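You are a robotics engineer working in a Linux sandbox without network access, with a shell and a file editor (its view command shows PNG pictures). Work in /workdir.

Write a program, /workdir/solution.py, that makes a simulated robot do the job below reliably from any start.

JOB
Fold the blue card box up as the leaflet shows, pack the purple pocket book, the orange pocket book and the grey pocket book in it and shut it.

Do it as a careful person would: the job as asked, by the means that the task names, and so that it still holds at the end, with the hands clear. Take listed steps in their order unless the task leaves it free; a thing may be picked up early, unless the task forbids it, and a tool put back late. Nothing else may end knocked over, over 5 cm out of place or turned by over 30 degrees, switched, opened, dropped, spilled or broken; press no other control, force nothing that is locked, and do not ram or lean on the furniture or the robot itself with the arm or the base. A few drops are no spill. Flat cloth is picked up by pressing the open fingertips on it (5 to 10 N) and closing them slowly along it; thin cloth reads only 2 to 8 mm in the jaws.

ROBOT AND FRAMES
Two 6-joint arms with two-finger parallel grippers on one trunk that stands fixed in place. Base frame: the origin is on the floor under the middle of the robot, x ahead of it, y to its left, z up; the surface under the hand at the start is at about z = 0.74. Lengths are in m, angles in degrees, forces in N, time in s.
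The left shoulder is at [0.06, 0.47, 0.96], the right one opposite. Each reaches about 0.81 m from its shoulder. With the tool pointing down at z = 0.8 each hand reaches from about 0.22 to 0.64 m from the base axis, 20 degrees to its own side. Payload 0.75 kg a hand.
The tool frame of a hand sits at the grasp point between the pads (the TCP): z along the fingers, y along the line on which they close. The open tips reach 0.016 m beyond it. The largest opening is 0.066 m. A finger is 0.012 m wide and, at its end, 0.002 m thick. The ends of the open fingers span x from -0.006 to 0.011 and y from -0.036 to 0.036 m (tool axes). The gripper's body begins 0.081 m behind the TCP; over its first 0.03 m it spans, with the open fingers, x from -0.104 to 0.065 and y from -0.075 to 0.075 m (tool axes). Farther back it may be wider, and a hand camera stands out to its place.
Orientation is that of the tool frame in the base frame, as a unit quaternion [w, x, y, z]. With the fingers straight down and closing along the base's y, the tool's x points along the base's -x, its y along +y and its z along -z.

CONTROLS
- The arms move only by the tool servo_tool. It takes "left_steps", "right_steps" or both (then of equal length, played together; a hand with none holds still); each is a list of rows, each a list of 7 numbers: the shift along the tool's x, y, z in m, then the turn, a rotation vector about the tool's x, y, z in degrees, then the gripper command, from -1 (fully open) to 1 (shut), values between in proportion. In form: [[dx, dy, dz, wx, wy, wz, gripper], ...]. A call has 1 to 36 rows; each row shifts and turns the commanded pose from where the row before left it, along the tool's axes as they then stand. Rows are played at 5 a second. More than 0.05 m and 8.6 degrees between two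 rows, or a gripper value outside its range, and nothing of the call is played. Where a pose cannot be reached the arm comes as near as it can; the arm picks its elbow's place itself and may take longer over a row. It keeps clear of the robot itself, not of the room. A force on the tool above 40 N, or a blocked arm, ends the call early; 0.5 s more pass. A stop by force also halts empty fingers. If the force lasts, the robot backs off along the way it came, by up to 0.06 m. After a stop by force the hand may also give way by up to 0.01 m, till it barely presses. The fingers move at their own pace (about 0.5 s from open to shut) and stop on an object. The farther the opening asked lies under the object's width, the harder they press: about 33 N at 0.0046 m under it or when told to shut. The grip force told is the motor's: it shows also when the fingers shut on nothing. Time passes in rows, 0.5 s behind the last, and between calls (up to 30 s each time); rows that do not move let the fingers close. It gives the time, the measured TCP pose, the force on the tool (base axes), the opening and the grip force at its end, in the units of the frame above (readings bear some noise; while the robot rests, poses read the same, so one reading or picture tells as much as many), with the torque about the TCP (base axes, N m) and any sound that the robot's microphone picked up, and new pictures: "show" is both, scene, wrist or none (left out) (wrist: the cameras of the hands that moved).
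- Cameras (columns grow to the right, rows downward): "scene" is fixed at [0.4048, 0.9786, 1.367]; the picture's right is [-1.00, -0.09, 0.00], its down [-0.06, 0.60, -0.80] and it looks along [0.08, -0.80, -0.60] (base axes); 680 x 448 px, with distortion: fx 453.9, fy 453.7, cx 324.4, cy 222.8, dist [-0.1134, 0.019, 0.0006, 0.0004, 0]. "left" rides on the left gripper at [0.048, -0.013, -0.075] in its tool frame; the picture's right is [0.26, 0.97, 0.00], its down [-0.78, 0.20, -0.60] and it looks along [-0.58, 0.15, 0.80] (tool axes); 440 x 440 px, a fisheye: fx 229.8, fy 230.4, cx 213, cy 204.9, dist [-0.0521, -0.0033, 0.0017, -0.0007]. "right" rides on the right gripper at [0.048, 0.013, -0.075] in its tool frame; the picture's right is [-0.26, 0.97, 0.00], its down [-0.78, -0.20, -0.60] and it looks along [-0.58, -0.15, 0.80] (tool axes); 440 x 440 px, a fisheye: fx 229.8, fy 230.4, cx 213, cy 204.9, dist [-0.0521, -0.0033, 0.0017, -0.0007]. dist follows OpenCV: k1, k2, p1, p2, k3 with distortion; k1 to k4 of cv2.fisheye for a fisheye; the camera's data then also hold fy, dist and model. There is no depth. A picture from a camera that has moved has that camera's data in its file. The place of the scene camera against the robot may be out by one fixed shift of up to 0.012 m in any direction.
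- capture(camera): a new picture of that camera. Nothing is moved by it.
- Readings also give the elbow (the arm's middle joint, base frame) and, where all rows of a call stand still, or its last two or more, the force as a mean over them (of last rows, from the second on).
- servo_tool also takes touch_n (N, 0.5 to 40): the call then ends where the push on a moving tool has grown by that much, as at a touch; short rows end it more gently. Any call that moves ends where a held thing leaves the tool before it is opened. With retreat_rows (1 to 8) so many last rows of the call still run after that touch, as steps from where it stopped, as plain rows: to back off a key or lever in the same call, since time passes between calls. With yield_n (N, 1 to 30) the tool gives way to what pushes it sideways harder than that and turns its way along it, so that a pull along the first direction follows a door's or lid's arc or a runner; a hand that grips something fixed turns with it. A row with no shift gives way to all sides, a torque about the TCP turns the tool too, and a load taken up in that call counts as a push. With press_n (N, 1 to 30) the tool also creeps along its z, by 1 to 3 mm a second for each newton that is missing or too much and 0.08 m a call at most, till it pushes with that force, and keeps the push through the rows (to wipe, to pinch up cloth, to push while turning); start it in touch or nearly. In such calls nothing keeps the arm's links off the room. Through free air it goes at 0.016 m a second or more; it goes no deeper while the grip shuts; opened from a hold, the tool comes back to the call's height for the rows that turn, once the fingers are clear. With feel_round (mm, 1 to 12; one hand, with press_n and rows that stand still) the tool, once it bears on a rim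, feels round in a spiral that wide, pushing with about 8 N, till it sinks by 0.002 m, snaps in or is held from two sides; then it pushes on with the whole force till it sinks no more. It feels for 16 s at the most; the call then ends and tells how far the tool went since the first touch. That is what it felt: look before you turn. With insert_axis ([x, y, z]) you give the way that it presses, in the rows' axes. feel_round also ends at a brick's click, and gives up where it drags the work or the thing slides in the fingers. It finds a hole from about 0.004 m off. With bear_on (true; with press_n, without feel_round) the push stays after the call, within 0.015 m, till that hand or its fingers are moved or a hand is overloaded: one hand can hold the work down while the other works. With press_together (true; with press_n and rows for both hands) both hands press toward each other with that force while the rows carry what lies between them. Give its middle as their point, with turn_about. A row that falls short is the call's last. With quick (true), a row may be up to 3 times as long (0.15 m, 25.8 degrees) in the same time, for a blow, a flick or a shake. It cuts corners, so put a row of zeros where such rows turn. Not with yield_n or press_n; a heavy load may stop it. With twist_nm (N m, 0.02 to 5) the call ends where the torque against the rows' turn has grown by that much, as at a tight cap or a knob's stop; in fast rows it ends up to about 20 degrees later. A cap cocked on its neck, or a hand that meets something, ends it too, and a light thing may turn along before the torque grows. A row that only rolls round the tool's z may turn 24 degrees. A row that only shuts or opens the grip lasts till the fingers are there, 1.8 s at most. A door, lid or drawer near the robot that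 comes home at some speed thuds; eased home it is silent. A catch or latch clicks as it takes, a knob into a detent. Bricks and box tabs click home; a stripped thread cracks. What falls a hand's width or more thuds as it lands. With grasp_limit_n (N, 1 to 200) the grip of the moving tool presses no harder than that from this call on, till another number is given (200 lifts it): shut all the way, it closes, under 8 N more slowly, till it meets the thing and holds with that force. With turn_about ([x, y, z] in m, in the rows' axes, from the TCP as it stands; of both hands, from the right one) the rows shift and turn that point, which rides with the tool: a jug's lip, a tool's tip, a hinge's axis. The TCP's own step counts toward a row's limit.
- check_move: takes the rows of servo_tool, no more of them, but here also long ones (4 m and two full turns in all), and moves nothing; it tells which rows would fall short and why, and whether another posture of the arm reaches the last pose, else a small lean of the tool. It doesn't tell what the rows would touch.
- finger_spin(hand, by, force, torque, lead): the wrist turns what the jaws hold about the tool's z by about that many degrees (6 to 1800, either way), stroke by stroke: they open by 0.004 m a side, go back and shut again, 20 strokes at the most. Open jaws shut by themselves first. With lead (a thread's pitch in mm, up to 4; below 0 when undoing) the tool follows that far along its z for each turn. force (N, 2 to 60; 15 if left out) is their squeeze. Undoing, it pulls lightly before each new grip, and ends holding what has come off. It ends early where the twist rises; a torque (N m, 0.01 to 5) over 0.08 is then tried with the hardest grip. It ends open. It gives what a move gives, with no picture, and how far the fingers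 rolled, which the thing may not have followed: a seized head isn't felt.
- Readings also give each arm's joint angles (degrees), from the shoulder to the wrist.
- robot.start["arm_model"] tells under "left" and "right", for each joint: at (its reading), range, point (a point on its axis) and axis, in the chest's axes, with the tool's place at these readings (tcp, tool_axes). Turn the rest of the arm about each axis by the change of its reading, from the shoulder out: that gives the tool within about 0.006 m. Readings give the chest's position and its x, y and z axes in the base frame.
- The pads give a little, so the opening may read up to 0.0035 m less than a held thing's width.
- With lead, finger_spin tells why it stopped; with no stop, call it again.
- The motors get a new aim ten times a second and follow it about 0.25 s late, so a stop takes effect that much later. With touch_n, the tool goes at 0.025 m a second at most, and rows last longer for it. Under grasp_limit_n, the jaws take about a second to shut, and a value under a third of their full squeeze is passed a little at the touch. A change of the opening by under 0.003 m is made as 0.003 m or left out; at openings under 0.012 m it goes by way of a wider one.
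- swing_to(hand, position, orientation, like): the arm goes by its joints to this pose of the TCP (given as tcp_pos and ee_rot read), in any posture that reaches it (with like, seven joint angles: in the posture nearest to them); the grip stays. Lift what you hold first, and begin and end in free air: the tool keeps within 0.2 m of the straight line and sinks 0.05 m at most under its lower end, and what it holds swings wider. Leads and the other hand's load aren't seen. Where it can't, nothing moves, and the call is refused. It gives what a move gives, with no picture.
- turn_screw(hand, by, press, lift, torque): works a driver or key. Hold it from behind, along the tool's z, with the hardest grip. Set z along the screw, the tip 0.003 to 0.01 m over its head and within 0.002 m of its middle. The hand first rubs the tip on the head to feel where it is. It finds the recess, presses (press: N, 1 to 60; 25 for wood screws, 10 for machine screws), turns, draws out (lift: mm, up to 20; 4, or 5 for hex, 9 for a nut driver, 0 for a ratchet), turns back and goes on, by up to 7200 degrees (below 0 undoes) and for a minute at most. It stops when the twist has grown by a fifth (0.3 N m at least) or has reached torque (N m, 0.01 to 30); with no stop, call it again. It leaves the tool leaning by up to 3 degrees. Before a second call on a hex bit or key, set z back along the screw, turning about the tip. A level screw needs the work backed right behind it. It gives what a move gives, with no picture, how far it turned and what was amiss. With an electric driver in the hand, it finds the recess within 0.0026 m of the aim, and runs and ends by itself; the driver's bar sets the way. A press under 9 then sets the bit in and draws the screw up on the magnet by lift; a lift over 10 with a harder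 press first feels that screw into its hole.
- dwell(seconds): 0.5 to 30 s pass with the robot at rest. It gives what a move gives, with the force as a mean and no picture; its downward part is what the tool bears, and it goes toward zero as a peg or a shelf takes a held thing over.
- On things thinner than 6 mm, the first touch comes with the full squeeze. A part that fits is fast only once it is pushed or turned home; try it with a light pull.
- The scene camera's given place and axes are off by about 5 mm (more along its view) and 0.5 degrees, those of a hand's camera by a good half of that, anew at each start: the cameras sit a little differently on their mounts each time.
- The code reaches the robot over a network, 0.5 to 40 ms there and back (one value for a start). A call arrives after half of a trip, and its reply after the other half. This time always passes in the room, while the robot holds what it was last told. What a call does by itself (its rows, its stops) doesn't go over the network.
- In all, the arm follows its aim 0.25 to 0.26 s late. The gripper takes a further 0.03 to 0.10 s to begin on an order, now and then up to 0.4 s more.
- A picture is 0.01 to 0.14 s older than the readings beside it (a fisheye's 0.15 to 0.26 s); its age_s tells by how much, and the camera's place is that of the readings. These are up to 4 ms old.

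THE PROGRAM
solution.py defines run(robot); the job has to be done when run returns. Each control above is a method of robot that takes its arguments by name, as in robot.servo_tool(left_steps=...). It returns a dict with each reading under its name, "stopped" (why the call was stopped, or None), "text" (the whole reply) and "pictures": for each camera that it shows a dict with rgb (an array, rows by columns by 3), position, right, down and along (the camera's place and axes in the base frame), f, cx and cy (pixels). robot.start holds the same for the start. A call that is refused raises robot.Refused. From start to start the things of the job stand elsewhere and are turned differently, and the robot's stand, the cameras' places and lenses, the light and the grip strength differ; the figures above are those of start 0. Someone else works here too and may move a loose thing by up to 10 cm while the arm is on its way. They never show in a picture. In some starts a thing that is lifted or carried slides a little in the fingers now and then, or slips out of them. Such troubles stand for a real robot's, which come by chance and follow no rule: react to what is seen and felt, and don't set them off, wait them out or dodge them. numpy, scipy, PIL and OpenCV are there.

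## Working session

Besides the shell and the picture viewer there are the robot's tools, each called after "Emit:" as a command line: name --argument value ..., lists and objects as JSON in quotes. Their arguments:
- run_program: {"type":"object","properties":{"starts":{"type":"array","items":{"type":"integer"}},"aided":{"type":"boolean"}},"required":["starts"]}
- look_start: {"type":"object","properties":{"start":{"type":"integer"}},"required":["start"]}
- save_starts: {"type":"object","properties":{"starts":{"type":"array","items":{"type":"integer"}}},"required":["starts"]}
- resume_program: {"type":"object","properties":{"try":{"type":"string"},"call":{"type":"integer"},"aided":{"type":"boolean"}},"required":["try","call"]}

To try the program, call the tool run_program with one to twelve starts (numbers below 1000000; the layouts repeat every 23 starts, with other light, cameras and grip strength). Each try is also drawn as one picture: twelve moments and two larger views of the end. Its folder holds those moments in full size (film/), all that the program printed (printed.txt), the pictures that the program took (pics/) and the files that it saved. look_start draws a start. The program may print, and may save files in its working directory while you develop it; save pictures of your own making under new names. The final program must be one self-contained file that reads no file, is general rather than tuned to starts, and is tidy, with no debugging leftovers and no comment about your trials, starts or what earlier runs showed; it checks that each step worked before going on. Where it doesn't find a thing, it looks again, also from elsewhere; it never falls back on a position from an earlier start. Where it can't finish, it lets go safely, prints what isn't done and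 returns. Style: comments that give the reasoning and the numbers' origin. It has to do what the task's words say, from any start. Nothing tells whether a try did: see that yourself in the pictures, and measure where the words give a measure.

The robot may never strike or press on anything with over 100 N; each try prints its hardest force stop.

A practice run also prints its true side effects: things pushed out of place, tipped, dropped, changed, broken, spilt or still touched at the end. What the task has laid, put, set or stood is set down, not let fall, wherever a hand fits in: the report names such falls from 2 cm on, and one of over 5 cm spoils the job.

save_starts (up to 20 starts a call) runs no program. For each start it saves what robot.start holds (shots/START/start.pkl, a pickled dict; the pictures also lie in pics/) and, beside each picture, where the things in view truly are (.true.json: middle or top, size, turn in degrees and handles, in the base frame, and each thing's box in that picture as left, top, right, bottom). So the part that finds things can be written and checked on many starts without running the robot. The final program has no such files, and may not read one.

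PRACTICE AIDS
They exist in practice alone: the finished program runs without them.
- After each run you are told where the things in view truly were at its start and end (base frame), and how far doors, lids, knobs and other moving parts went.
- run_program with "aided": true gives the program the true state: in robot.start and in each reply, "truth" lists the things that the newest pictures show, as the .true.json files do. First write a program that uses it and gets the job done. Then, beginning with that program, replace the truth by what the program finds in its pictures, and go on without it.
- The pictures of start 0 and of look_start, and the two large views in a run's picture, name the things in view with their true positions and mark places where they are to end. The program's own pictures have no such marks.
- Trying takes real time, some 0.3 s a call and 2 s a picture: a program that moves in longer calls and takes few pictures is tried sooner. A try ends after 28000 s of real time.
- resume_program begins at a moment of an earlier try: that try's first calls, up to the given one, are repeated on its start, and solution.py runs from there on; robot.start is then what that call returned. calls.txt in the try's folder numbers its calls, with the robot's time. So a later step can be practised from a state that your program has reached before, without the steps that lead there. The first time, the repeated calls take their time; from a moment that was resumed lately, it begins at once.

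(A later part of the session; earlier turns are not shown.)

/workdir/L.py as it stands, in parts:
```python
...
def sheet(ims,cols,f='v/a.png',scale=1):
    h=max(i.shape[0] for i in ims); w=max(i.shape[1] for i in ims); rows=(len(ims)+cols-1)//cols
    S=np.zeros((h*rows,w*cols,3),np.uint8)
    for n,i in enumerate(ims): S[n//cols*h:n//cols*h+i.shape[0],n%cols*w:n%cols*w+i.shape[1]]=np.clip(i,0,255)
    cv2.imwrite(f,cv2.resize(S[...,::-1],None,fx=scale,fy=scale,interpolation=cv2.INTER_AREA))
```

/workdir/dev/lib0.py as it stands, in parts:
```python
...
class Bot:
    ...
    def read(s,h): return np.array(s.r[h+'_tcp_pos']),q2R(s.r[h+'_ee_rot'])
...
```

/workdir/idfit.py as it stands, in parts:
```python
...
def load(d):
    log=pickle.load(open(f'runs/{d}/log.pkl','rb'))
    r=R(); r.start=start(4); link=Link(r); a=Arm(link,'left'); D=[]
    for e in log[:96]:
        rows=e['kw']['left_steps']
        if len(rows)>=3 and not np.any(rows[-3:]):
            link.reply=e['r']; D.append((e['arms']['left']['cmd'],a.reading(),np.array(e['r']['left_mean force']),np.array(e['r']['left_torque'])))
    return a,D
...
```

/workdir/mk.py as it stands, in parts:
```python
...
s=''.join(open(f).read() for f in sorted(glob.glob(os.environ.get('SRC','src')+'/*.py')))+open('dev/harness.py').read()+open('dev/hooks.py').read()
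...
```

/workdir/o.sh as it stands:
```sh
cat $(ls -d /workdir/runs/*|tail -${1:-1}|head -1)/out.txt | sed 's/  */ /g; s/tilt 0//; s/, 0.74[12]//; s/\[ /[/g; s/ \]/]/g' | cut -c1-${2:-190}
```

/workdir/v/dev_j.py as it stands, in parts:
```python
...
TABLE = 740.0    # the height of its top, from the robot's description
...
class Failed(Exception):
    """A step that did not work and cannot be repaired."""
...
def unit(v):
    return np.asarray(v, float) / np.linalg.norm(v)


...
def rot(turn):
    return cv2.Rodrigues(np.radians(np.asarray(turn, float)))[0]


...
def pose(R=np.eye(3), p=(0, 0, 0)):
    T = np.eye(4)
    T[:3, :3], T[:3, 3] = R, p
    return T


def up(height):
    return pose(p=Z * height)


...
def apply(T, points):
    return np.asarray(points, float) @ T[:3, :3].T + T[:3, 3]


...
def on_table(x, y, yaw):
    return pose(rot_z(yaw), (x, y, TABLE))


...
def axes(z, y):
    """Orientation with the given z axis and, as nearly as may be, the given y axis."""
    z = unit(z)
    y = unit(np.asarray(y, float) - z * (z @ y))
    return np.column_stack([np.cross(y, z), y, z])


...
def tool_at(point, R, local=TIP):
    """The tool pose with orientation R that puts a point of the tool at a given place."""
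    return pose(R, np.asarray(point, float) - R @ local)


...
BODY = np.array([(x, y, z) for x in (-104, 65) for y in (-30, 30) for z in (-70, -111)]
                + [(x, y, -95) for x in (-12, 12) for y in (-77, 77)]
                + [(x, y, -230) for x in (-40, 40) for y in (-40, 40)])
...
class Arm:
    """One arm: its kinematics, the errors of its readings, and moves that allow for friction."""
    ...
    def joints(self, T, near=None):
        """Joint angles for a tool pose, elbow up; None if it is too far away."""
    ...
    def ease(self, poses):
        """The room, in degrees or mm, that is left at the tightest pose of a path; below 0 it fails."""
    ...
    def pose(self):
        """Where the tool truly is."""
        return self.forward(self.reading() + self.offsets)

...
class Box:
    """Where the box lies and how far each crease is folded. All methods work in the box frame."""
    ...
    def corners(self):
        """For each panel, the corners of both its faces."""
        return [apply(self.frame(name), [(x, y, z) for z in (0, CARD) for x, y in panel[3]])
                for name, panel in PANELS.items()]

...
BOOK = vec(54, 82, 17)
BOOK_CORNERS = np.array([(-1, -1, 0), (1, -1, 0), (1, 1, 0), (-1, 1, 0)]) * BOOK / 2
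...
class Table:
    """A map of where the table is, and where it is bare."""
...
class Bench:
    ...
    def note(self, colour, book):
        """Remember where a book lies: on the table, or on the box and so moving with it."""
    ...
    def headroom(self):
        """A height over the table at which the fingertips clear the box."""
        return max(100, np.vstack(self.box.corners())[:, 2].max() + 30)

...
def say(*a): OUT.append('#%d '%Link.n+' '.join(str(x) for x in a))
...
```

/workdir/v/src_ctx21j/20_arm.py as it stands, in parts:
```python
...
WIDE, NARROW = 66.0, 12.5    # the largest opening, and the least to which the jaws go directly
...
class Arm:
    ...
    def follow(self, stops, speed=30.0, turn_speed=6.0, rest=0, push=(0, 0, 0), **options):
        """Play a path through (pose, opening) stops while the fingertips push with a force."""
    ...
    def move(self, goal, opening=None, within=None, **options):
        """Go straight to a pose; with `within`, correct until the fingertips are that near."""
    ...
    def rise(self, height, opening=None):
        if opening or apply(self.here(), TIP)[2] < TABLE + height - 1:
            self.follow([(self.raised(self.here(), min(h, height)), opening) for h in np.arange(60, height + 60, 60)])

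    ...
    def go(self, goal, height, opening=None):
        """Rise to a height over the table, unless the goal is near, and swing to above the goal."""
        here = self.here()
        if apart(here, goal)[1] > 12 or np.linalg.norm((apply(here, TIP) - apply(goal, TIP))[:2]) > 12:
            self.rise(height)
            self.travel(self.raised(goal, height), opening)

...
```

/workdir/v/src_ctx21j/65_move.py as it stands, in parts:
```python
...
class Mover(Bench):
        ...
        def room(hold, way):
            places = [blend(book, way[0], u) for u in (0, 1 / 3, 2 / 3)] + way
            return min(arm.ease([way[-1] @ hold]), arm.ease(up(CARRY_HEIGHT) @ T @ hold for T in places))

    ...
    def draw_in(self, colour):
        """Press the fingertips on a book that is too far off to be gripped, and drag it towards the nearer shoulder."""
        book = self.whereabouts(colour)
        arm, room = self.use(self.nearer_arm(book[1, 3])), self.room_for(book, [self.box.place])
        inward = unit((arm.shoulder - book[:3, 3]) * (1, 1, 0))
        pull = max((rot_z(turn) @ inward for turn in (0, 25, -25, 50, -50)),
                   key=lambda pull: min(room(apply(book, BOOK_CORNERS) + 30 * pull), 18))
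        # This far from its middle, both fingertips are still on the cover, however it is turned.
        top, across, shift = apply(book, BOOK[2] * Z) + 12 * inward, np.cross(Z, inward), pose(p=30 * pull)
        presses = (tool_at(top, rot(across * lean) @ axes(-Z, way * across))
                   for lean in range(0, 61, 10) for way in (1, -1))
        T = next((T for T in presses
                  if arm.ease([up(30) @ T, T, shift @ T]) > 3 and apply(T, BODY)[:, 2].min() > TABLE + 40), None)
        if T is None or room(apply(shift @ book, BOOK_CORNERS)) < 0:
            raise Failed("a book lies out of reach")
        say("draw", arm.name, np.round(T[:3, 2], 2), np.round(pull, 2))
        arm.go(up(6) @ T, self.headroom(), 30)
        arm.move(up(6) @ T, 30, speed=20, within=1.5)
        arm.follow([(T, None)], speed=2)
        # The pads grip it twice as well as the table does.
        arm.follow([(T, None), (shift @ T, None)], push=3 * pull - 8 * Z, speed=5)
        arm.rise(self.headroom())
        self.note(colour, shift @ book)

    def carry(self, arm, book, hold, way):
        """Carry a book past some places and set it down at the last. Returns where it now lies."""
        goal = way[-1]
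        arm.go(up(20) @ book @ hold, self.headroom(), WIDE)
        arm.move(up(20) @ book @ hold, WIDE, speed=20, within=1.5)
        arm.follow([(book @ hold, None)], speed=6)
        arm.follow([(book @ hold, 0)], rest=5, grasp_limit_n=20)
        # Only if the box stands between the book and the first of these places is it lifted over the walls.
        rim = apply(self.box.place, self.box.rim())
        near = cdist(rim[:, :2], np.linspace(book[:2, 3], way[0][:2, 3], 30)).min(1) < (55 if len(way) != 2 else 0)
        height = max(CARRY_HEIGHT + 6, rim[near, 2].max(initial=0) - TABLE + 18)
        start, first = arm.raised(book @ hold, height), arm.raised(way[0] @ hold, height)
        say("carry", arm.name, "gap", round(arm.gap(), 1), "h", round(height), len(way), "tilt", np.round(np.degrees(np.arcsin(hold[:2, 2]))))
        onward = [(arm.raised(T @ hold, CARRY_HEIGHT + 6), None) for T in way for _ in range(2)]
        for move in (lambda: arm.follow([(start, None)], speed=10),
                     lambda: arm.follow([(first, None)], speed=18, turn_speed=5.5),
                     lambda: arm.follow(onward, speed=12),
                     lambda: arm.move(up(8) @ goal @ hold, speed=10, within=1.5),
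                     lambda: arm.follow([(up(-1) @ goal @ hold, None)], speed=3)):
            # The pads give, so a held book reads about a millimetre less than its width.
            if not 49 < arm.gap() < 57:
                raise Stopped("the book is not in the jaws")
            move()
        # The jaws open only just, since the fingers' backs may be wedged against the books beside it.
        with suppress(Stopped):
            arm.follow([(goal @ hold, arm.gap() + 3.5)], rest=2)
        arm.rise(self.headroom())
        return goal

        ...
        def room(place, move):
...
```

```bash
cd /workdir && sed -n 1,250p src/60_bench.py
```

```text
# --------------------------------------------------------------------------------------- looking

# Pictures aimed at these places overlap, and cover all of the table that the arms reach.
SCAN_PLACES = np.array([(350, -130), (580, -130), (580, -380), (350, -380),
                        (350, 20), (550, 100), (580, 370), (350, 300)])
# Angles of the back wall, lid and flap: shut, ajar, and three ways in which the lid springs open.
LID_STATES = ((88, 92, 86), (86, 78, 90), (50, 50, 45), (32, 40, 55), (30, 0, 55))


class Bench:
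    """Both arms and all that is known of the scene."""

    def __init__(self, robot):
        self.link = Link(robot)
        self.left, self.right = Arm(self.link, "left"), Arm(self.link, "right")
        self.box = Box(None)  # flat, at a place that is yet to be found
        self.table = None
        self.books = {}       # books on the table, in the base frame
        self.aboard = {}      # books on the box, in the box frame
        self.locked = False   # whether the front wall's tabs are home

    def use(self, arm):
        """Clear the other arm out of this one's way."""
        # Where both hands are at the box, the left one is on top and has to leave first.
        if arm is self.right or apart(self.left.here(), self.right.here())[0] < 300:
            self.left.park()
        if arm is self.left:
            self.right.park()
        return arm

    def nearer_arm(self, y):
        return self.right if y < 0 else self.left

    @staticmethod
    def survey(arm, place):
        """Look at the flat blank from several postures, and calibrate the arm on its known outline."""
        middle = apply(place, (0, 25, 0))
        heading = rot_z(atan2(*(middle - arm.shoulder)[1::-1]))
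        views, tips = [], []
        # The tool's lean sideways and towards the shoulder, its spin and its distance.
        for side, lean, spin, distance in ((0, 0, 0, 200), (0, -30, 0, 190), (35, 0, -60, 160), (0, 15, -85, 130),
                                           (-35, 0, 0, 160), (-20, -15, 85, 150), (0, 15, 60, 130), (0, 0, 0, 100)):
            # A blank that is out of reach is looked at from farther back and more aslant.
            for far in np.linspace(0, 1, 21):
                R = heading @ rot((side * (1 - 0.7 * far), lean - (55 + lean) * far, 0)) @ rot_z(spin) @ DOWN
                T = tool_at(middle, R, vec(-10 + 50 * far, 0, distance + 280 * far))
                if arm.ease([T]) > 4:
                    arm.travel(T, 50)
                    camera = arm.look()
                    _, rough = match_blank(camera, place[:2, 3], vec(110, 110), yaw_of(place) + np.arange(-12, 13, 2))
                    seen, information, agreeing = fit_blank(camera, rough)
                    # A fifth of the outline's 600 points is enough to fix the camera's pose.
                    if agreeing > 120:
                        views.append((camera, seen, information))
                        tips += find_tips(camera, arm.mount)
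                    break
        if len(views) < 4:
            return None, []
        place, misfit = calibrate(arm, views, tips, place)
        say(arm.name, len(views), len(tips), round(misfit, 1), arm.offsets, arm.mount[:3, 3])
        # Views that disagree mean that the blank was moved in between.
        return place if misfit < 4 else None, [camera for camera, _, _ in views]

    def find_blank(self, by_hand):
        """Seek the blank with the scene camera or the hands' cameras, and calibrate both arms on it.

        Returns the close pictures, or None if it was not there or moved meanwhile."""
        if by_hand:
            overviews = [camera for camera, _ in self.scan((0, 0))]
        else:
            self.use(self.left).park()
            overviews = [Camera(self.link.call("capture", camera="scene")["pictures"]["scene"])]
        matches = [match_blank(camera, vec(430, 50), vec(250, 550), np.arange(0, 360, 4)) for camera in overviews]
        _, place = max(matches, key=lambda match: match[0])
        arms, places, cameras = (self.left, self.right), [], []
        for arm in arms:
            place, views = self.survey(self.use(arm), place)
            if place is None:
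                return None
            places.append(place)
            cameras += [(arm, camera) for camera in views]
        # No view shows how an arm is turned about its shoulder; but both arms have seen the same blank.
        levers = [np.radians(np.cross(Z, T[:3, 3] - arm.shoulder))[:2] for arm, T in zip(arms, places)]
        turns = np.linalg.solve(np.column_stack([levers[0], -levers[1]]), (places[1] - places[0])[:2, 3])
        say("turns", turns, yaw_of(places[0]) + turns[0] - yaw_of(places[1]) - turns[1])
        # The shoulders' readings are good to about a degree; much more means that the blank was moved.
        if np.abs(turns).max() > 3:
            return None
        for arm, turn in zip(arms, turns):
            arm.offsets[0] += arm.sign * turn
        self.box = Box(about(self.left.shoulder, rot_z(turns[0])) @ places[0])
        return [camera.placed(arm.forward(camera.joints + arm.offsets) @ arm.mount) for arm, camera in cameras]

    def find_things(self):
        """Find the blank and the books, and map the table."""
        cameras = self.find_blank(by_hand=False) or self.find_blank(by_hand=True) or self.find_blank(by_hand=False)
        if not cameras:
            raise Failed("the flat blank is not to be seen")
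        cameras += self.find_books(PACKING_ORDER)
        self.table = Table(cameras, self.box.place, self.books.values())

    def view_from(self, arm, T, height):
        """Take a hand's camera to a pose by way of a height. If the arm is stopped, the picture is taken there."""
        with suppress(Stopped):
            self.use(arm).go(T, height, WIDE)
            arm.follow([(T, WIDE)])
        return arm.look()

    def scan(self, shift):
        """Pictures of all the table that is in reach, each with the place at which it was aimed."""
        views = []
        for x, y in SCAN_PLACES + shift:
            arm = self.nearer_arm(y)
            T = arm.view_pose(vec(x, y, TABLE), 300, Y)
            if T is not None:
                views.append((self.view_from(arm, T, max(200, self.headroom())), on_table(x, y, 0)))
        return views

    def find_books(self, colours):
        """Scan the table, if need be anew from elsewhere, and look closely at the likeliest places of each book."""
        cameras, missing = [], list(colours)
        for shift in ((0, 0), (60, 90), (-60, -90)):
            views = self.scan(shift)
            cameras += [camera for camera, _ in views]
            for colour in missing[:]:
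                guesses = [find_book(camera, colour, place, (170, 280)) for camera, place in views]
                guesses.sort(key=lambda guess: -guess[1])
                sightings = (self.inspect(self.nearer_arm(book[1, 3]), colour, book) for book, _ in guesses[:4])
                book = next((book for book in sightings if book is not None), None)
                if book is not None:
                    self.note(colour, book)
                    missing.remove(colour)
            if not missing:
                return cameras
        raise Failed("the %s book is nowhere to be seen" % missing[0])

    def inspect(self, arm, colour, book):
        """Look down on a place; the book's pose if it lies thereabouts.

        If it is not just there, a wider view proposes another place, which a close one has to confirm."""
        for close in (True, False, True):
            T = arm.view_pose(book[:3, 3], max(170 if close else 270, self.headroom() + 45), book[:3, 0])
            if T is not None:
                found, score = find_book(self.view_from(arm, T, self.headroom()), colour, book, 30 if close else 130)
                self.check_book(colour, found, score)
                if not close:
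                    book = found
                elif score > BOOK_SEEN:
                    return found
        return None

    def note(self, colour, book):
        """Remember where a book lies: on the table, or on the box and so moving with it."""
        self.books.pop(colour, None)
        self.aboard.pop(colour, None)
        book = on_table(*book[:2, 3], yaw_of(book))
        local = inverse(self.box.place) @ book
        if abs(local[0, 3]) < 105 and -60 < local[1, 3] < 230:
            self.aboard[colour] = up(CARD) @ local
        else:
            self.books[colour] = book

    def whereabouts(self, colour):
        return self.box.place @ self.aboard[colour] if colour in self.aboard else self.books[colour]

    def headroom(self):
        """A height over the table at which the fingertips clear the box."""
        return max(100, np.vstack(self.box.corners())[:, 2].max() + 30)

    def see(self, loose=None, focus=(0, 30, 0)):
        """Look at the box and update its place, and the angles of the creases for which `loose` lists some to try."""
        arm, loose, guesses = self.left, loose or {}, [{}]
        if self.box.angles["back wall"] > 0:
            # Once raised, the lid may be shut, ajar or sprung open to any degree, and it keeps creeping.
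            loose = {"back wall": np.arange(8, 91, 4), "lid": np.arange(0, 97, 4), "lid flap": np.arange(22, 100, 8)}
            guesses += [dict(zip(loose, state)) for state in LID_STATES]
        # From beyond the flap the camera has to be higher, or the front wall would be out of the picture.
        distance = self.headroom() + max(110, 0.6 * focus[1])
        for attempt in range(3):
            across = arm.here()[:3, 1] if attempt == 0 else self.box.place[:3, 2 - attempt]
            T = arm.view_pose(apply(self.box.place, focus), distance + 40 * attempt, across)
            if T is None:
                continue
            camera = self.view_from(arm, T, self.headroom())
            # The wider search is for a box that was pushed aside.
            for reach, turn in ((30, 4), (150, 90)):
                matches = [match_box(camera, self.box.folded(guess), loose, reach, turn) for guess in guesses]
                box, agreement = max(matches, key=lambda match: match[1])
                if agreement <= 0.85:
                    self.check_box(box, agreement, 0)
                # Blurred and cut edges leave up to a tenth of the blue unexplained even in a true match.
                if agreement > 0.85:
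                    box, agreeing = fit_box(camera, box, loose)
                    self.check_box(box, agreement, agreeing)
                    if agreeing > 50:
                        self.box = box
                        return camera
        raise Failed("the box does not look as it should")

    def approach(self, T, opening, arm=None):
        """Come down from above to a pose in the box frame."""
        arm, T = arm or self.left, self.box.place @ T
        arm.go(T, self.headroom(), opening)
        arm.move(T, opening, speed=20, within=1.0)

    def play(self, stops, push=(0, 0, 0), arm=None, **options):
        """Arm.follow for poses and a push in the box frame."""
        place = self.box.place
        (arm or self.left).follow([(place @ T, opening) for T, opening in stops], push=place[:3, :3] @ push, **options)

    def fingertips(self, side=0):
        """Where the left hand's fingertips are in the box frame: their middle, or the one on a side."""
        return apply(inverse(self.box.place) @ self.left.pose(), TIP + Y * side * self.left.gap() / 2)

    def let_go(self, arm):
        """Open a little, so as not to spread the card round the fingers, draw them out and rise."""
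        here = arm.here()
        if apply(here, TIP)[2] < TABLE + self.headroom() - 5:
            arm.follow([(here, np.clip(arm.gap() + 12, 20, WIDE) if arm.gap() > 0.8 else None)], rest=1)
            arm.follow([(arm.raised(here @ up(-40), 0), None)], speed=20)
            arm.rise(self.headroom())

    @staticmethod
    def put_down(arm):
        """If the jaws still hold a book, lower it until something bears it."""
        if arm.holds_book():
            here = arm.here()
            with suppress(Stopped):
                arm.follow([(up(TABLE + 5 - apply(here, TIP)[2]) @ here, None)], speed=4, touch_n=12)

    def get_clear(self):
        """Let go of everything and lift both hands."""
        for arm in (self.left, self.right):
            self.put_down(arm)
            # A hand that is caught on the card may be stopped again on its way out.
            for _ in range(3):
                with suppress(Stopped):
                    self.let_go(arm)
            arm.learn_lag()

    def attempt(self, step, *arguments):
        """Do a step; if the robot cuts it short, get clear and return None."""
        try:
            return step(*arguments)
        except Stopped as stop:
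            say(stop)
            self.get_clear()
            return None

    def wait(self, seconds):
```

```bash
cd /workdir && cat > h1.py <<'E'
exec(open('L.py').read())
d='runs/140_start231'
LOG=pickle.load(open(d+'/log.pkl','rb')); e=LOG[-1]
t=Table.__new__(Table); t.__dict__.update(pickle.load(open(d+'/table.pkl','rb')))
B=e['bench']; books=B['d']['books']; box=Box(None); box.__dict__.update(B['box'])
im=np.dstack([t.free*200,t.free*200,t.air*150]).astype(np.uint8).copy()
for k,b in books.items(): cv2.polylines(im,[((apply(b,BOOK_CORNERS)[:,:2]-t.LOW)/3).astype(np.int32)],True,(255,0,0),1); print(k,b[:2,3])
for k in box.corners(): cv2.polylines(im,[((apply(box.place,k)[:,:2]-t.LOW)/3).astype(np.int32)],True,(0,0,255),1)
ims=[np.ascontiguousarray(cv2.resize(im[150:370,:].transpose(1,0,2)[::-1,::-1][20:240],None,fx=2,fy=2,interpolation=0))]
for x in LOG:
    if x['n']>516:
        print(x['n'],x['r'].get('stopped'),[ (v['centre'],v['yaw']) for v in x['r'].get('truth',[]) if 'purple' in v['name']], np.round(x['r']['left_tcp_pos'],3))
        if 'left' in x['r'].get('pictures',{}): ims.append(x['r']['pictures']['left']['rgb'])
sheet(ims[:2]+ims[-2:],4)
E
python3 h1.py
```

```text
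orange [548.39  -6.55]
grey [ 322.96 -136.31]
purple [612.01  94.56]
517 None [([0.639, 0.091, 0.748], -102.0)] [0.6  0.12 0.9 ]
518 None [([0.639, 0.091, 0.748], -102.0)] [0.6  0.12 0.9 ]
519 None [([0.639, 0.091, 0.748], -102.0)] [0.6  0.12 0.9 ]
520 None [([0.639, 0.091, 0.748], -102.0)] [0.63 0.09 0.87]
521 None [([0.669, 0.046, 0.748], -100.0)] [0.63 0.09 0.78]
522 None [([0.669, 0.046, 0.748], -100.0)] [0.63 0.09 0.78]
523 None [([0.671, 0.044, 0.748], -100.0)] [0.63 0.09 0.78]
524 None [([0.677, 0.052, 0.748], -102.0)] [0.63 0.08 0.77]
525 None [([0.677, 0.052, 0.748], -102.0)] [0.63 0.08 0.77]
526 None [([0.677, 0.052, 0.748], -102.0)] [0.61 0.09 0.8 ]
527 None [([0.677, 0.052, 0.748], -102.0)] [0.61 0.09 0.87]
528 None [([0.677, 0.052, 0.748], -102.0)] [0.61 0.09 0.87]
529 None [([0.677, 0.052, 0.748], -102.0)] [0.57 0.12 0.9 ]
530 None [([0.677, 0.052, 0.748], -102.0)] [0.57 0.12 0.9 ]
531 None [([0.677, 0.052, 0.748], -102.0)] [0.57 0.12 0.9 ]
532 None [([0.677, 0.052, 0.748], -102.0)] [0.55 0.14 1.  ]
533 None [([0.677, 0.052, 0.748], -102.0)] [0.54 0.14 1.  ]
534 None [([0.677, 0.052, 0.748], -102.0)] [0.54 0.14 1.  ]
535 None [([0.677, 0.052, 0.748], -102.0)] [0.61 0.1  0.89]
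536 None [([0.677, 0.052, 0.748], -102.0)] [0.61 0.1  0.89]
537 None [([0.677, 0.052, 0.748], -102.0)] [0.61 0.1  0.89]
```

View /workdir/v/a.png

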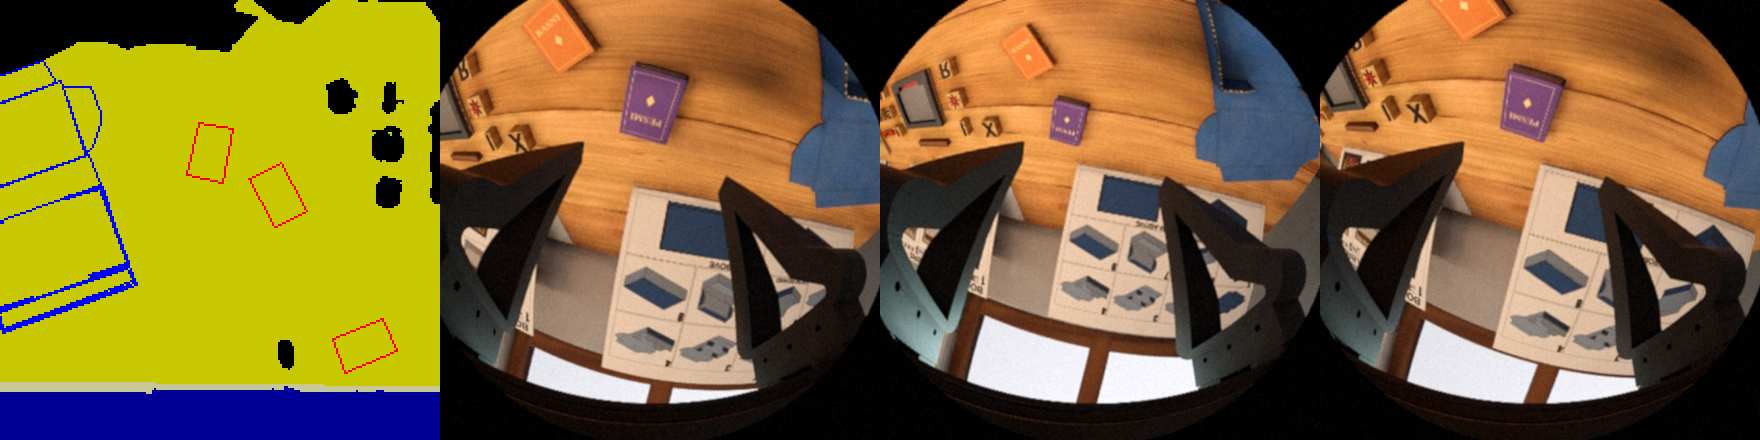

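```bash
cd /workdir && cat > h2.py <<'E'
exec(open('L.py').read())
d='runs/140_start231'
LOG=pickle.load(open(d+'/log.pkl','rb')); e=LOG[-1]
arm=Arm.__new__(Arm); arm.__dict__.update(e['arms']['left']['all']); print(arm.offsets)
book=on_table(674,51,-102)
inward = unit((arm.shoulder - book[:3, 3]) * (1, 1, 0))
top, across, shift = apply(book, BOOK[2] * Z) + 12 * inward, np.cross(Z, inward), pose(p=30 * inward)
for lean in range(20,61,4):
  for way in (1,-1):
    T=tool_at(top, rot(across * lean) @ axes(-Z, way * across))
    print(lean,way,[round(arm.ease([A]),1) for A in (up(30)@T,T,shift@T)],round(apply(T,BODY)[:,2].min()-TABLE),arm.joints(T))
E
python3 h2.py
```

```text
[-0.34 -0.33  0.42  0.94  0.41 -1.47]
20 1 [-100.0, -100.0, -100.0] 62 None
20 -1 [-100.0, -100.0, -100.0] 77 None
24 1 [-100.0, -100.0, -100.0] 53 None
24 -1 [-100.0, -100.0, -100.0] 71 None
28 1 [-100.0, -100.0, np.float64(-6.5)] 43 None
28 -1 [-100.0, -100.0, np.float64(-3.7)] 64 None
32 1 [-100.0, -100.0, np.float64(-3.5)] 34 None
32 -1 [-100.0, -100.0, np.float64(2.5)] 57 None
36 1 [np.float64(-6.5), np.float64(-6.5), np.float64(-3.5)] 24 [ 34.31  76.18  22.11  -0.    45.71 180.  ]
36 -1 [-100.0, -100.0, np.float64(5.9)] 50 None
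40 1 [np.float64(-6.5), np.float64(-6.5), np.float64(-6.5)] 15 [ 34.31  70.33  35.88  -0.    33.79 180.  ]
40 -1 [np.float64(1.5), np.float64(-1.9), np.float64(8.1)] 43 [34.31 71.59 32.73 -0.   35.69 -0.  ]
44 1 [np.float64(-6.5), np.float64(-6.5), np.float64(-6.5)] 5 [ 34.31  67.5   43.78  -0.    24.72 180.  ]
44 -1 [np.float64(5.0), np.float64(1.5), np.float64(5.3)] 36 [34.31 68.21 41.66 -0.   26.13  0.  ]
48 1 [np.float64(-3.5), np.float64(-6.5), np.float64(-6.5)] -4 [ 34.31  65.83  49.55   0.    16.63 180.  ]
48 -1 [np.float64(7.0), np.float64(3.4), np.float64(-2.1)] 28 [34.31 66.25 47.95  0.   17.8  -0.  ]
52 1 [np.float64(-3.5), np.float64(-3.5), np.float64(-10.1)] -14 [  34.31   64.91   54.     -0.      9.09 -180.  ]
52 -1 [np.float64(0.4), np.float64(-1.9), np.float64(-9.2)] 21 [34.31 65.12 52.76 -0.   10.12  0.  ]
56 1 [np.float64(-7.9), np.float64(-10.0), np.float64(-7.1)] -23 [  34.31   64.56   57.47   -0.      1.97 -180.  ]
56 -1 [np.float64(-6.9), np.float64(-9.1), np.float64(-7.9)] 13 [34.31 64.61 56.51 -0.    2.88  0.  ]
60 1 [np.float64(-9.3), np.float64(-7.2), np.float64(-5.9)] -32 [  34.31   64.69   60.12 -180.      4.82   -0.  ]
60 -1 [np.float64(-10.1), np.float64(-8.0), np.float64(-6.5)] 6 [  34.31   64.61   59.39 -180.      4.    180.  ]
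```

```bash
cd /workdir && cat > /tmp/e.py <<'E'
p='src/65_move.py'; s=open(p).read()
a=s.index("        # This far from its middle, both fingertips are still on the cover"); b=s.index("    def carry(self, arm, book, hold, way):")
new='''        # Less than 12 mm from its near rim, the fingertips would tip the book or slip off it.
        top = apply(book, BOOK[2] * Z) + inward / np.abs(inward @ book[:3, :2] / (BOOK[:2] / 2 - 12)).max()
        across, shift = np.cross(Z, inward), pose(p=30 * pull)

        def pressing(point):
            # The hand leans no more than it must. At 48 degrees its body is just over the blocks on the table.
            return max((tool_at(point, rot(across * lean) @ axes(-Z, -across)) for lean in range(0, 49, 3)),
                       key=lambda T: min(arm.ease([up(30) @ T, T]), 5))

        start, end = pressing(top), pressing(apply(shift, top))
        if arm.ease([start, end]) < 1 or room(apply(shift @ book, BOOK_CORNERS)) < 0:
            raise Failed("a book lies out of reach")
        say("draw", arm.name, np.round(start[:3, 2], 2), np.round(end[:3, 2], 2), np.round(pull, 2))
        arm.go(up(7) @ start, self.headroom(), NARROW)
        arm.move(up(7) @ start, NARROW, speed=20, within=1.5)
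        arm.follow([(start, None)], speed=2)
        # The pads grip it twice as well as the table does.
        arm.follow([(start, None), (end, None)], push=3 * pull - 8 * Z, speed=5)
        arm.rise(self.headroom())
        self.note(colour, shift @ book)

'''
open(p,'w').write(s[:a]+new+s[b:])
E
python3 /tmp/e.py; sed -n 300,345p src/20_arm.py; python3 mk.py dev/f2.py 140 529 ears
```

```text
            distance, angle = apart(stops[-1], T)
            if distance > 35 or angle > 5.5:
                stops.append(T)
        self.follow([(T, opening) for T in stops[1:] + [goal]], speed=48, turn_speed=8.4)

    def view_pose(self, target, distance, across):
        """The most upright pose that puts a point in the picture's clear part, beyond the fingers.

        The jaws lie along `across`; None if there is no such pose."""
        tangent = unit(np.cross(target - self.shoulder, Z))
        for lean in range(0, 51, 10):
            options = [tool_at(target, rot(tangent * lean) @ axes(-Z, way * np.asarray(across)), vec(8, 0, distance))
                       for way in (1, -1)]
            options = [T for T in options if self.ease([T]) > 5]
            if options:
                return min(options, key=lambda T: np.abs(self.joints(T) - self.aim).max())
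        return None

    def go(self, goal, height, opening=None):
        """Rise to a height over the table, unless the goal is near, and swing to above the goal."""
        here = self.here()
        if apart(here, goal)[1] > 12 or np.linalg.norm((apply(here, TIP) - apply(goal, TIP))[:2]) > 12:
            self.rise(height)
            self.travel(self.raised(goal, height), opening)

    def park(self):
        """High in front of its own shoulder the arm is out of the other's way."""
        self.go(tool_at((280, self.shoulder[1], TABLE + 280), DOWN), 200)

    def look(self):
        """A picture from the hand's camera, placed where the calibration puts it."""
        # The picture is up to 0.26 s old, so the arm first comes fully to rest.
        reply = self.link.call("servo_tool", show="wrist", **{self.name + "_steps": [[0.0] * 6 + [self.grip()]]})
        camera = Camera(reply["pictures"][self.name], self.gains)
        camera.joints = self.reading()
        camera.opening = reply[self.name + "_opening"] * 1000
        camera.pose = self.pose() @ self.mount
        # In strong light the fingers look brown, so they are blacked out.
        camera.rgb = camera.raw.copy()
        for side in (-1, 1):
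            pixels = camera.project(finger(side, camera.opening, 3), self.mount)
            cv2.fillConvexPoly(camera.rgb, cv2.convexHull(pixels.astype(np.int32)), (0, 0, 0))
        return camera


class Link:
resume runs/140_start231 call 529
```

Emit:
resume_program --try "140_start231" --call 529 --aided true

```text
start 231: the program ran to its end; ended at 2001 s after 648 calls; force stops 0; side effects: none; picture: runs/141_start231/film.png
truly, at the start (base frame, m): blue card box middle [0.404, 0.332, 0.741], turned -99.0 degrees; purple pocket book middle [0.639, 0.091, 0.748], turned -102.0 degrees; blue card box inside top [0.406, 0.332, 0.743], turned -99.0 degrees; orange pocket book middle [0.553, -0.004, 0.748], turned 118.0 degrees; grey pocket book middle [0.328, -0.136, 0.748], turned 23.0 degrees; blue card box back wall middle [0.491, 0.318, 0.741], turned to -0.0 degrees (shut 90.0, open 0.0); letter i block middle [0.315, -0.02, 0.752], turned -81.0 degrees; blue card box right side middle [0.383, 0.203, 0.741], turned to 0.0 degrees (shut 90.0, open 0.0); blue card box right back ear middle [0.47, 0.19, 0.741], turned to 0.0 degrees (shut 90.0, open 0.0); blue card box lid middle [0.573, 0.305, 0.741], turned to -0.0 degrees (shut 90.0, open 0.0); blue card box front wall middle [0.317, 0.346, 0.741], turned to -0.0 degrees (shut 90.0, open 0.0); blue card box right lid wing middle [0.557, 0.186, 0.741], turned to 0.0 degrees (shut 90.0, open 0.0); blue card box wall top middle [0.29, 0.351, 0.741], turned to -0.0 degrees (shut 90.0, open 0.0); blue card box right front ear middle [0.295, 0.218, 0.741], turned to -0.0 degrees (shut 90.0, open 0.0); blue card box left side middle [0.425, 0.461, 0.741], turned to 0.0 degrees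 (shut 90.0, open 0.0); blue card box left back ear middle [0.511, 0.447, 0.741], turned to 0.0 degrees (shut 90.0, open 0.0)
truly, at the end (base frame, m): blue card box middle [0.34, 0.218, 0.741], turned -75.0 degrees; blue card box inside top [0.342, 0.219, 0.743], turned -75.0 degrees; blue card box left lid wing middle [0.319, 0.318, 0.769], turned to 89.5 degrees (shut 90.0, open 0.0); blue card box left side middle [0.313, 0.321, 0.766], turned to 90.3 degrees (shut 90.0, open 0.0); blue card box lid middle [0.347, 0.22, 0.786], turned to 95.4 degrees (shut 90.0, open 0.0); blue card box wall top middle [0.281, 0.203, 0.789], turned to 94.0 degrees (shut 90.0, open 0.0); blue card box back wall middle [0.403, 0.235, 0.766], turned to 87.6 degrees (shut 90.0, open 0.0); blue card box inner wall middle [0.285, 0.204, 0.765], turned to 85.2 degrees (shut 90.0, open 0.0); blue card box lid flap middle [0.289, 0.205, 0.764], turned to 84.2 degrees (shut 90.0, open 0.0); blue card box front wall middle [0.278, 0.202, 0.766], turned to 89.4 degrees (shut 90.0, open 0.0)
truly, parts that move: blue card box back wall turns from 90 (shut) to 0 (open) degrees: -0 at the start, -0.6 to 90.5 on the way, 87.6 at the end; blue card box right side turns from 90 (shut) to 0 (open) degrees: 0 at the start, 0 to 158.7 on the way, 90.7 at the end; blue card box right back ear turns from 90 (shut) to 0 (open) degrees: 0 at the start, -71.4 to 150 on the way, 89.5 at the end; blue card box lid turns from 90 (shut) to 0 (open) degrees: -0 at the start, -0 to 95.4 on the way, 95.4 at the end; blue card box front wall turns from 90 (shut) to 0 (open) degrees: -0 at the start, -0.1 to 90.9 on the way, 89.4 at the end; blue card box right lid wing turns from 90 (shut) to 0 (open) degrees: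 0 at the start, 0 to 152 on the way, 88.6 at the end; blue card box wall top turns from 90 (shut) to 0 (open) degrees: -0 at the start, -0 to 140.3 on the way, 94 at the end; blue card box right front ear turns from 90 (shut) to 0 (open) degrees: -0 at the start, -71.5 to 151.9 on the way, 89.6 at the end
```

```bash
cd /workdir; python3 fin.py; cp solution.py v/final_k.py; sh o.sh 1 170 | head -24; cat > h3.py <<'E'
import pickle,sys,glob,numpy as np
LOG=pickle.load(open(glob.glob('runs/'+sys.argv[1]+'*')[0]+'/log.pkl','rb'))
for x in LOG:
    if int(sys.argv[2])<=x['n']<=int(sys.argv[3]):
        a='left' if 'left_steps' in x['kw'] else 'right'
        print(x['n'],a,x['r'].get('stopped'),[ (v['centre'],v['yaw'],v.get('tilt')) for v in x['r'].get('truth',[]) if sys.argv[4] in v['name']], x['r'][a+'_tcp_pos'],x['r'][a+'_contact_force'])
E
python3 h3.py 141 533 562 purple
```

```text
2359 lines; (120, 0) (130, 0) (140, 0) (150, 0)
#529 checkpoint front
#531 purple 0.09 [647. 58.] err [-30. 6.] -2
#534 purple 0.87 [673. 53.] err [-4. 1.] -2
#537 purple 0.83 [674. 52.] err [-3. 0.] 0
#537 draw left [0.55 -0.38 -0.74] [0.41 -0.28 -0.87] [-0.83 0.56 0.]
#545 purple 0.95 [648. 70.] err [-4. 1.] 0
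#550 carry left gap 53.6 h 40 1 tilt [-2. -45.]
#561 purple 0.95 [382. -62.] err [-3. -1.] 0
#564 see 0.99 207 err [-1.1 -2.6] 0.0 lfe+2 lbe+3 LS=91.2 RS=91.8 LFE=88.3 RFE=88.7 LBE=88.4 RBE=87 FW=51.4 WT=69.4 IW=1.4 | box [0.471, 0.338] -70 
#564 slide [374.88 226.51] -100
#577 see 0.98 187 err [1.6 -3.2] 0.0 lbe+3 LS=91.9 RS=91.8 LFE=88.6 RFE=88.7 LBE=88.4 RBE=87 FW=51.2 WT=69.4 IW=1.4 | box [0.382, 0.226] -99 
#589 hold tips [89.2 22.2 47.6] [89.2 22.2 47.6] open 0.0 25.1 F [1. -0. 19.] RS=91.9 RFE=88.7 LBE=88.4 RBE=87 FW=51.2 WT=69.4 IW=1.4 | box [0.382, 0.226] -99 
#595 push tips [35.7 -64.9 39.4] [35.9 1. 39.8] open 65.9 0.3 F [-5. -9. 3.] LS=91.9 RS=92 LFE=89.6 RFE=89.6 LBE=88.4 RBE=87 FW=89.8 WT=69.4 IW=1.4 | box [0.382, 0.226] -
#596 lean tips [35.7 -66.2 37.9] [35.3 -17.1 81.9] open 65.9 0.2 F [3. -1. 2.] LS=91.9 RS=92 LFE=89.5 RFE=89.6 RBE=87 FW=85.7 WT=69.3 IW=1.4 | box [0.382, 0.226] -100 
#597 over tips [34. -66.9 37.3] [34. -26.8 73.5] open 54.0 0.8 F [0. -2. 2.] LS=91.9 RS=92 LFE=89.5 RFE=89.6 RBE=87 FW=84.7 WT=69.3 IW=1.4 | box [0.383, 0.226] -100 
#598 wrap tips [33.9 -65.9 38.1] [34.2 -19.5 60.6] open 51.5 1.3 F [-5. -8. 1.] LS=91.9 RS=92 LFE=89.5 RFE=89.6 RBE=87 FW=86.9 WT=80.3 IW=1.7 | box [0.383, 0.226] -100 
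#599 wrap tips [35. -64.4 37.3] [35.4 -18.9 41.6] open 45.7 1.2 F [-4. -7. 1.] LS=91.6 RS=91.6 LFE=89.6 RFE=89.6 LBE=88.4 RBE=87 FW=89.2 WT=97.2 IW=6.3 | box [0.384, 0.22
#600 wrap tips [35.4 -64.2 25.1] [35.6 -21. 25.5] open 43.2 1.8 F [1. -1. 9.] LS=91.6 RS=91.6 LFE=89.6 RFE=89.6 LBE=88.4 RBE=87 FW=89.7 WT=99.1 IW=26.2 | box [0.384, 0.22
#601 wrap tips [33.1 -63.5 4.9] [33. -30.7 5.1] open 32.8 1.5 F [1. 3. 1.] LS=91.6 RS=91.6 LFE=89.6 RFE=89.6 LBE=88.4 RBE=87 FW=90 WT=98.6 IW=51.1 | box [0.384, 0.225] -1
#603 shut tips [34.7 -61.3 5.5] [34.7 -43.3 4.6] open 18.0 26.1 F [2. 5. -5.] LS=91.6 RS=91.6 LFE=89.6 RFE=89.6 LBE=88.2 RBE=86.9 FW=88.8 WT=77.5 IW=91.1 | box [0.386, 0.
#604 shut tips [34.9 -61.9 5.6] [34.8 -53.6 5.4] open 8.3 21.7 F [3. 6. -6.] LS=91.6 RS=91.8 LFE=89.6 RFE=89.6 RBE=86.9 FW=90 WT=70.1 IW=110 | box [0.385, 0.225] -99 
#605 ease tips [34.8 -64.3 4.9] [34.7 -56. 4.9] open 8.3 21.0 F [3. 6. -3.] LS=91.6 RS=91.8 LFE=89.6 RFE=89.6 RBE=86.9 FW=90 WT=70.3 IW=109.8 | box [0.383, 0.226] -99 
#606 ease tips [34.8 -64.3 4.9] [34.7 -56. 4.9] open 8.3 21.6 F [3. 5. -3.] LS=91.6 RS=91.8 LFE=89.6 RFE=89.6 RBE=86.9 FW=90 WT=70.3 IW=109.8 | box [0.383, 0.226] -99 
#607 ease tips [34.8 -64.3 4.9] [34.7 -56. 4.9] open 8.3 21.6 F [3. 6. -4.] LS=91.6 RS=91.8 LFE=89.6 RFE=89.6 RBE=86.9 FW=89.9 WT=70.4 IW=109.7 | box [0.383, 0.226] -99 
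533 left None [([0.677, 0.052, 0.748], -102.0, 0)] [0.5446, 0.1426, 0.998] [10.1, -7.6, 1.6]
534 left None [([0.677, 0.052, 0.748], -102.0, 0)] [0.5446, 0.1426, 0.998] [10.0, -7.4, 1.8]
535 left None [([0.677, 0.052, 0.748], -102.0, 0)] [0.6106, 0.0972, 0.8908] [-8.1, 7.0, 0.0]
536 left None [([0.677, 0.052, 0.748], -102.0, 0)] [0.6112, 0.0968, 0.8911] [-9.9, 6.8, 0.6]
537 left None [([0.677, 0.052, 0.748], -102.0, 0)] [0.6112, 0.0968, 0.8911] [-9.6, 7.2, 0.4]
538 left None [([0.677, 0.052, 0.748], -102.0, 0)] [0.6428, 0.0729, 0.8688] [-2.9, 1.7, 2.3]
539 left None [([0.677, 0.052, 0.748], -102.0, 0)] [0.6418, 0.0717, 0.7781] [-4.9, 4.1, 2.4]
540 left None [([0.677, 0.052, 0.748], -102.0, 0)] [0.643, 0.0717, 0.7757] [1.7, -0.3, 4.4]
541 left None [([0.652, 0.069, 0.748], -102.0, 0)] [0.6198, 0.0879, 0.7758] [-0.2, 0.7, 7.6]
542 left None [([0.652, 0.069, 0.748], -102.0, 0)] [0.6213, 0.088, 0.8689] [0.3, -0.6, -3.1]
543 left None [([0.652, 0.069, 0.748], -102.0, 0)] [0.5944, 0.1023, 0.8956] [-12.3, 8.5, -1.1]
544 left None [([0.652, 0.069, 0.748], -102.0, 0)] [0.5944, 0.1023, 0.8956] [-11.8, 8.7, -2.1]
545 left None [([0.652, 0.069, 0.748], -102.0, 0)] [0.5944, 0.1023, 0.8956] [-12.0, 8.8, -1.6]
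546 left None [([0.652, 0.069, 0.748], -102.0, 0)] [0.64, 0.0685, 0.8702] [11.3, -9.5, -2.1]
547 left None [([0.652, 0.069, 0.748], -102.0, 0)] [0.6371, 0.0688, 0.7779] [-7.8, 7.0, 3.8]
548 left None [([0.652, 0.069, 0.748], -102.0, 0)] [0.6381, 0.067, 0.7798] [8.5, -7.2, -4.8]
549 left None [([0.652, 0.069, 0.748], -102.0, 0)] [0.638, 0.0663, 0.7643] [-1.6, 0.4, 2.1]
550 left None [([0.651, 0.069, 0.748], -102.0, 0)] [0.638, 0.0664, 0.7639] [-4.7, 3.0, 4.8]
551 left None [([0.65, 0.07, 0.777], -102.0, 0)] [0.6369, 0.0681, 0.7927] [9.7, -8.4, -5.9]
552 left None [([0.385, -0.059, 0.777], -119.0, 1)] [0.3706, -0.0592, 0.7935] [3.4, -7.6, -5.8]
553 left None [([0.385, -0.058, 0.777], -119.0, 1)] [0.3706, -0.059, 0.7934] [3.6, -8.4, -5.7]
554 left None [([0.383, -0.057, 0.75], -119.0, 0)] [0.3681, -0.0581, 0.7663] [-2.8, 5.1, 3.3]
555 left None [([0.384, -0.057, 0.75], -119.0, 0)] [0.3694, -0.0581, 0.7664] [-1.6, 5.1, 3.0]
556 left None [([0.386, -0.06, 0.748], -120.0, 0)] [0.3709, -0.0611, 0.7644] [-3.2, 6.0, 7.4]
557 left None [([0.385, -0.061, 0.748], -119.0, 0)] [0.3694, -0.0622, 0.7634] [0.3, -1.5, -3.3]
558 left None [([0.385, -0.061, 0.748], -119.0, 0)] [0.3696, -0.0587, 0.8691] [-0.2, -0.3, -3.9]
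559 left None [([0.385, -0.061, 0.748], -119.0, 0)] [0.3719, -0.0424, 0.9097] [-6.2, 10.5, -2.2]
560 left None [([0.385, -0.061, 0.748], -119.0, 0)] [0.3715, -0.0425, 0.9098] [-6.8, 10.8, -1.4]
561 left None [([0.385, -0.061, 0.748], -119.0, 0)] [0.3715, -0.0425, 0.9098] [-6.8, 11.8, -2.3]
562 left None [([0.385, -0.061, 0.748], -119.0, 0)] [0.507, 0.3424, 0.9683] [8.8, -2.4, 0.4]
```

```bash
cd /workdir && cp -r src v/src_ctx21k && cmp solution.py v/final_k.py && diff v/final_j.py solution.py; grep -n -E "say\(|\.rep\(|\.mark\(|check_box|check_book|truth|open\(" solution.py; python3 -c "import solution;print('ok')"
```

```text
1462,1468c1462,1472
<         # This far from its middle, both fingertips are still on the cover, however it is turned.
<         top, across, shift = apply(book, BOOK[2] * Z) + 12 * inward, np.cross(Z, inward), pose(p=30 * pull)
<         presses = (tool_at(top, rot(across * lean) @ axes(-Z, way * across))
<                    for lean in range(0, 61, 10) for way in (1, -1))
<         T = next((T for T in presses
<                   if arm.ease([up(30) @ T, T, shift @ T]) > 3 and apply(T, BODY)[:, 2].min() > TABLE + 40), None)
<         if T is None or room(apply(shift @ book, BOOK_CORNERS)) < 0:
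---
>         # Less than 12 mm from its near rim, the fingertips would tip the book or slip off it.
>         top = apply(book, BOOK[2] * Z) + inward / np.abs(inward @ book[:3, :2] / (BOOK[:2] / 2 - 12)).max()
>         across, shift = np.cross(Z, inward), pose(p=30 * pull)
> 
>         def pressing(point):
>             # The hand leans no more than it must. At 48 degrees its body is just over the blocks on the table.
>             return max((tool_at(point, rot(across * lean) @ axes(-Z, -across)) for lean in range(0, 49, 3)),
>                        key=lambda T: min(arm.ease([up(30) @ T, T]), 5))
> 
>         start, end = pressing(top), pressing(apply(shift, top))
>         if arm.ease([start, end]) < 1 or room(apply(shift @ book, BOOK_CORNERS)) < 0:
1470,1472c1474,1476
<         arm.go(up(6) @ T, self.headroom(), 30)
<         arm.move(up(6) @ T, 30, speed=20, within=1.5)
<         arm.follow([(T, None)], speed=2)
---
>         arm.go(up(7) @ start, self.headroom(), NARROW)
>         arm.move(up(7) @ start, NARROW, speed=20, within=1.5)
>         arm.follow([(start, None)], speed=2)
1474c1478
<         arm.follow([(T, None), (shift @ T, None)], push=3 * pull - 8 * Z, speed=5)
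---
>         arm.follow([(start, None), (end, None)], push=3 * pull - 8 * Z, speed=5)
ok
```

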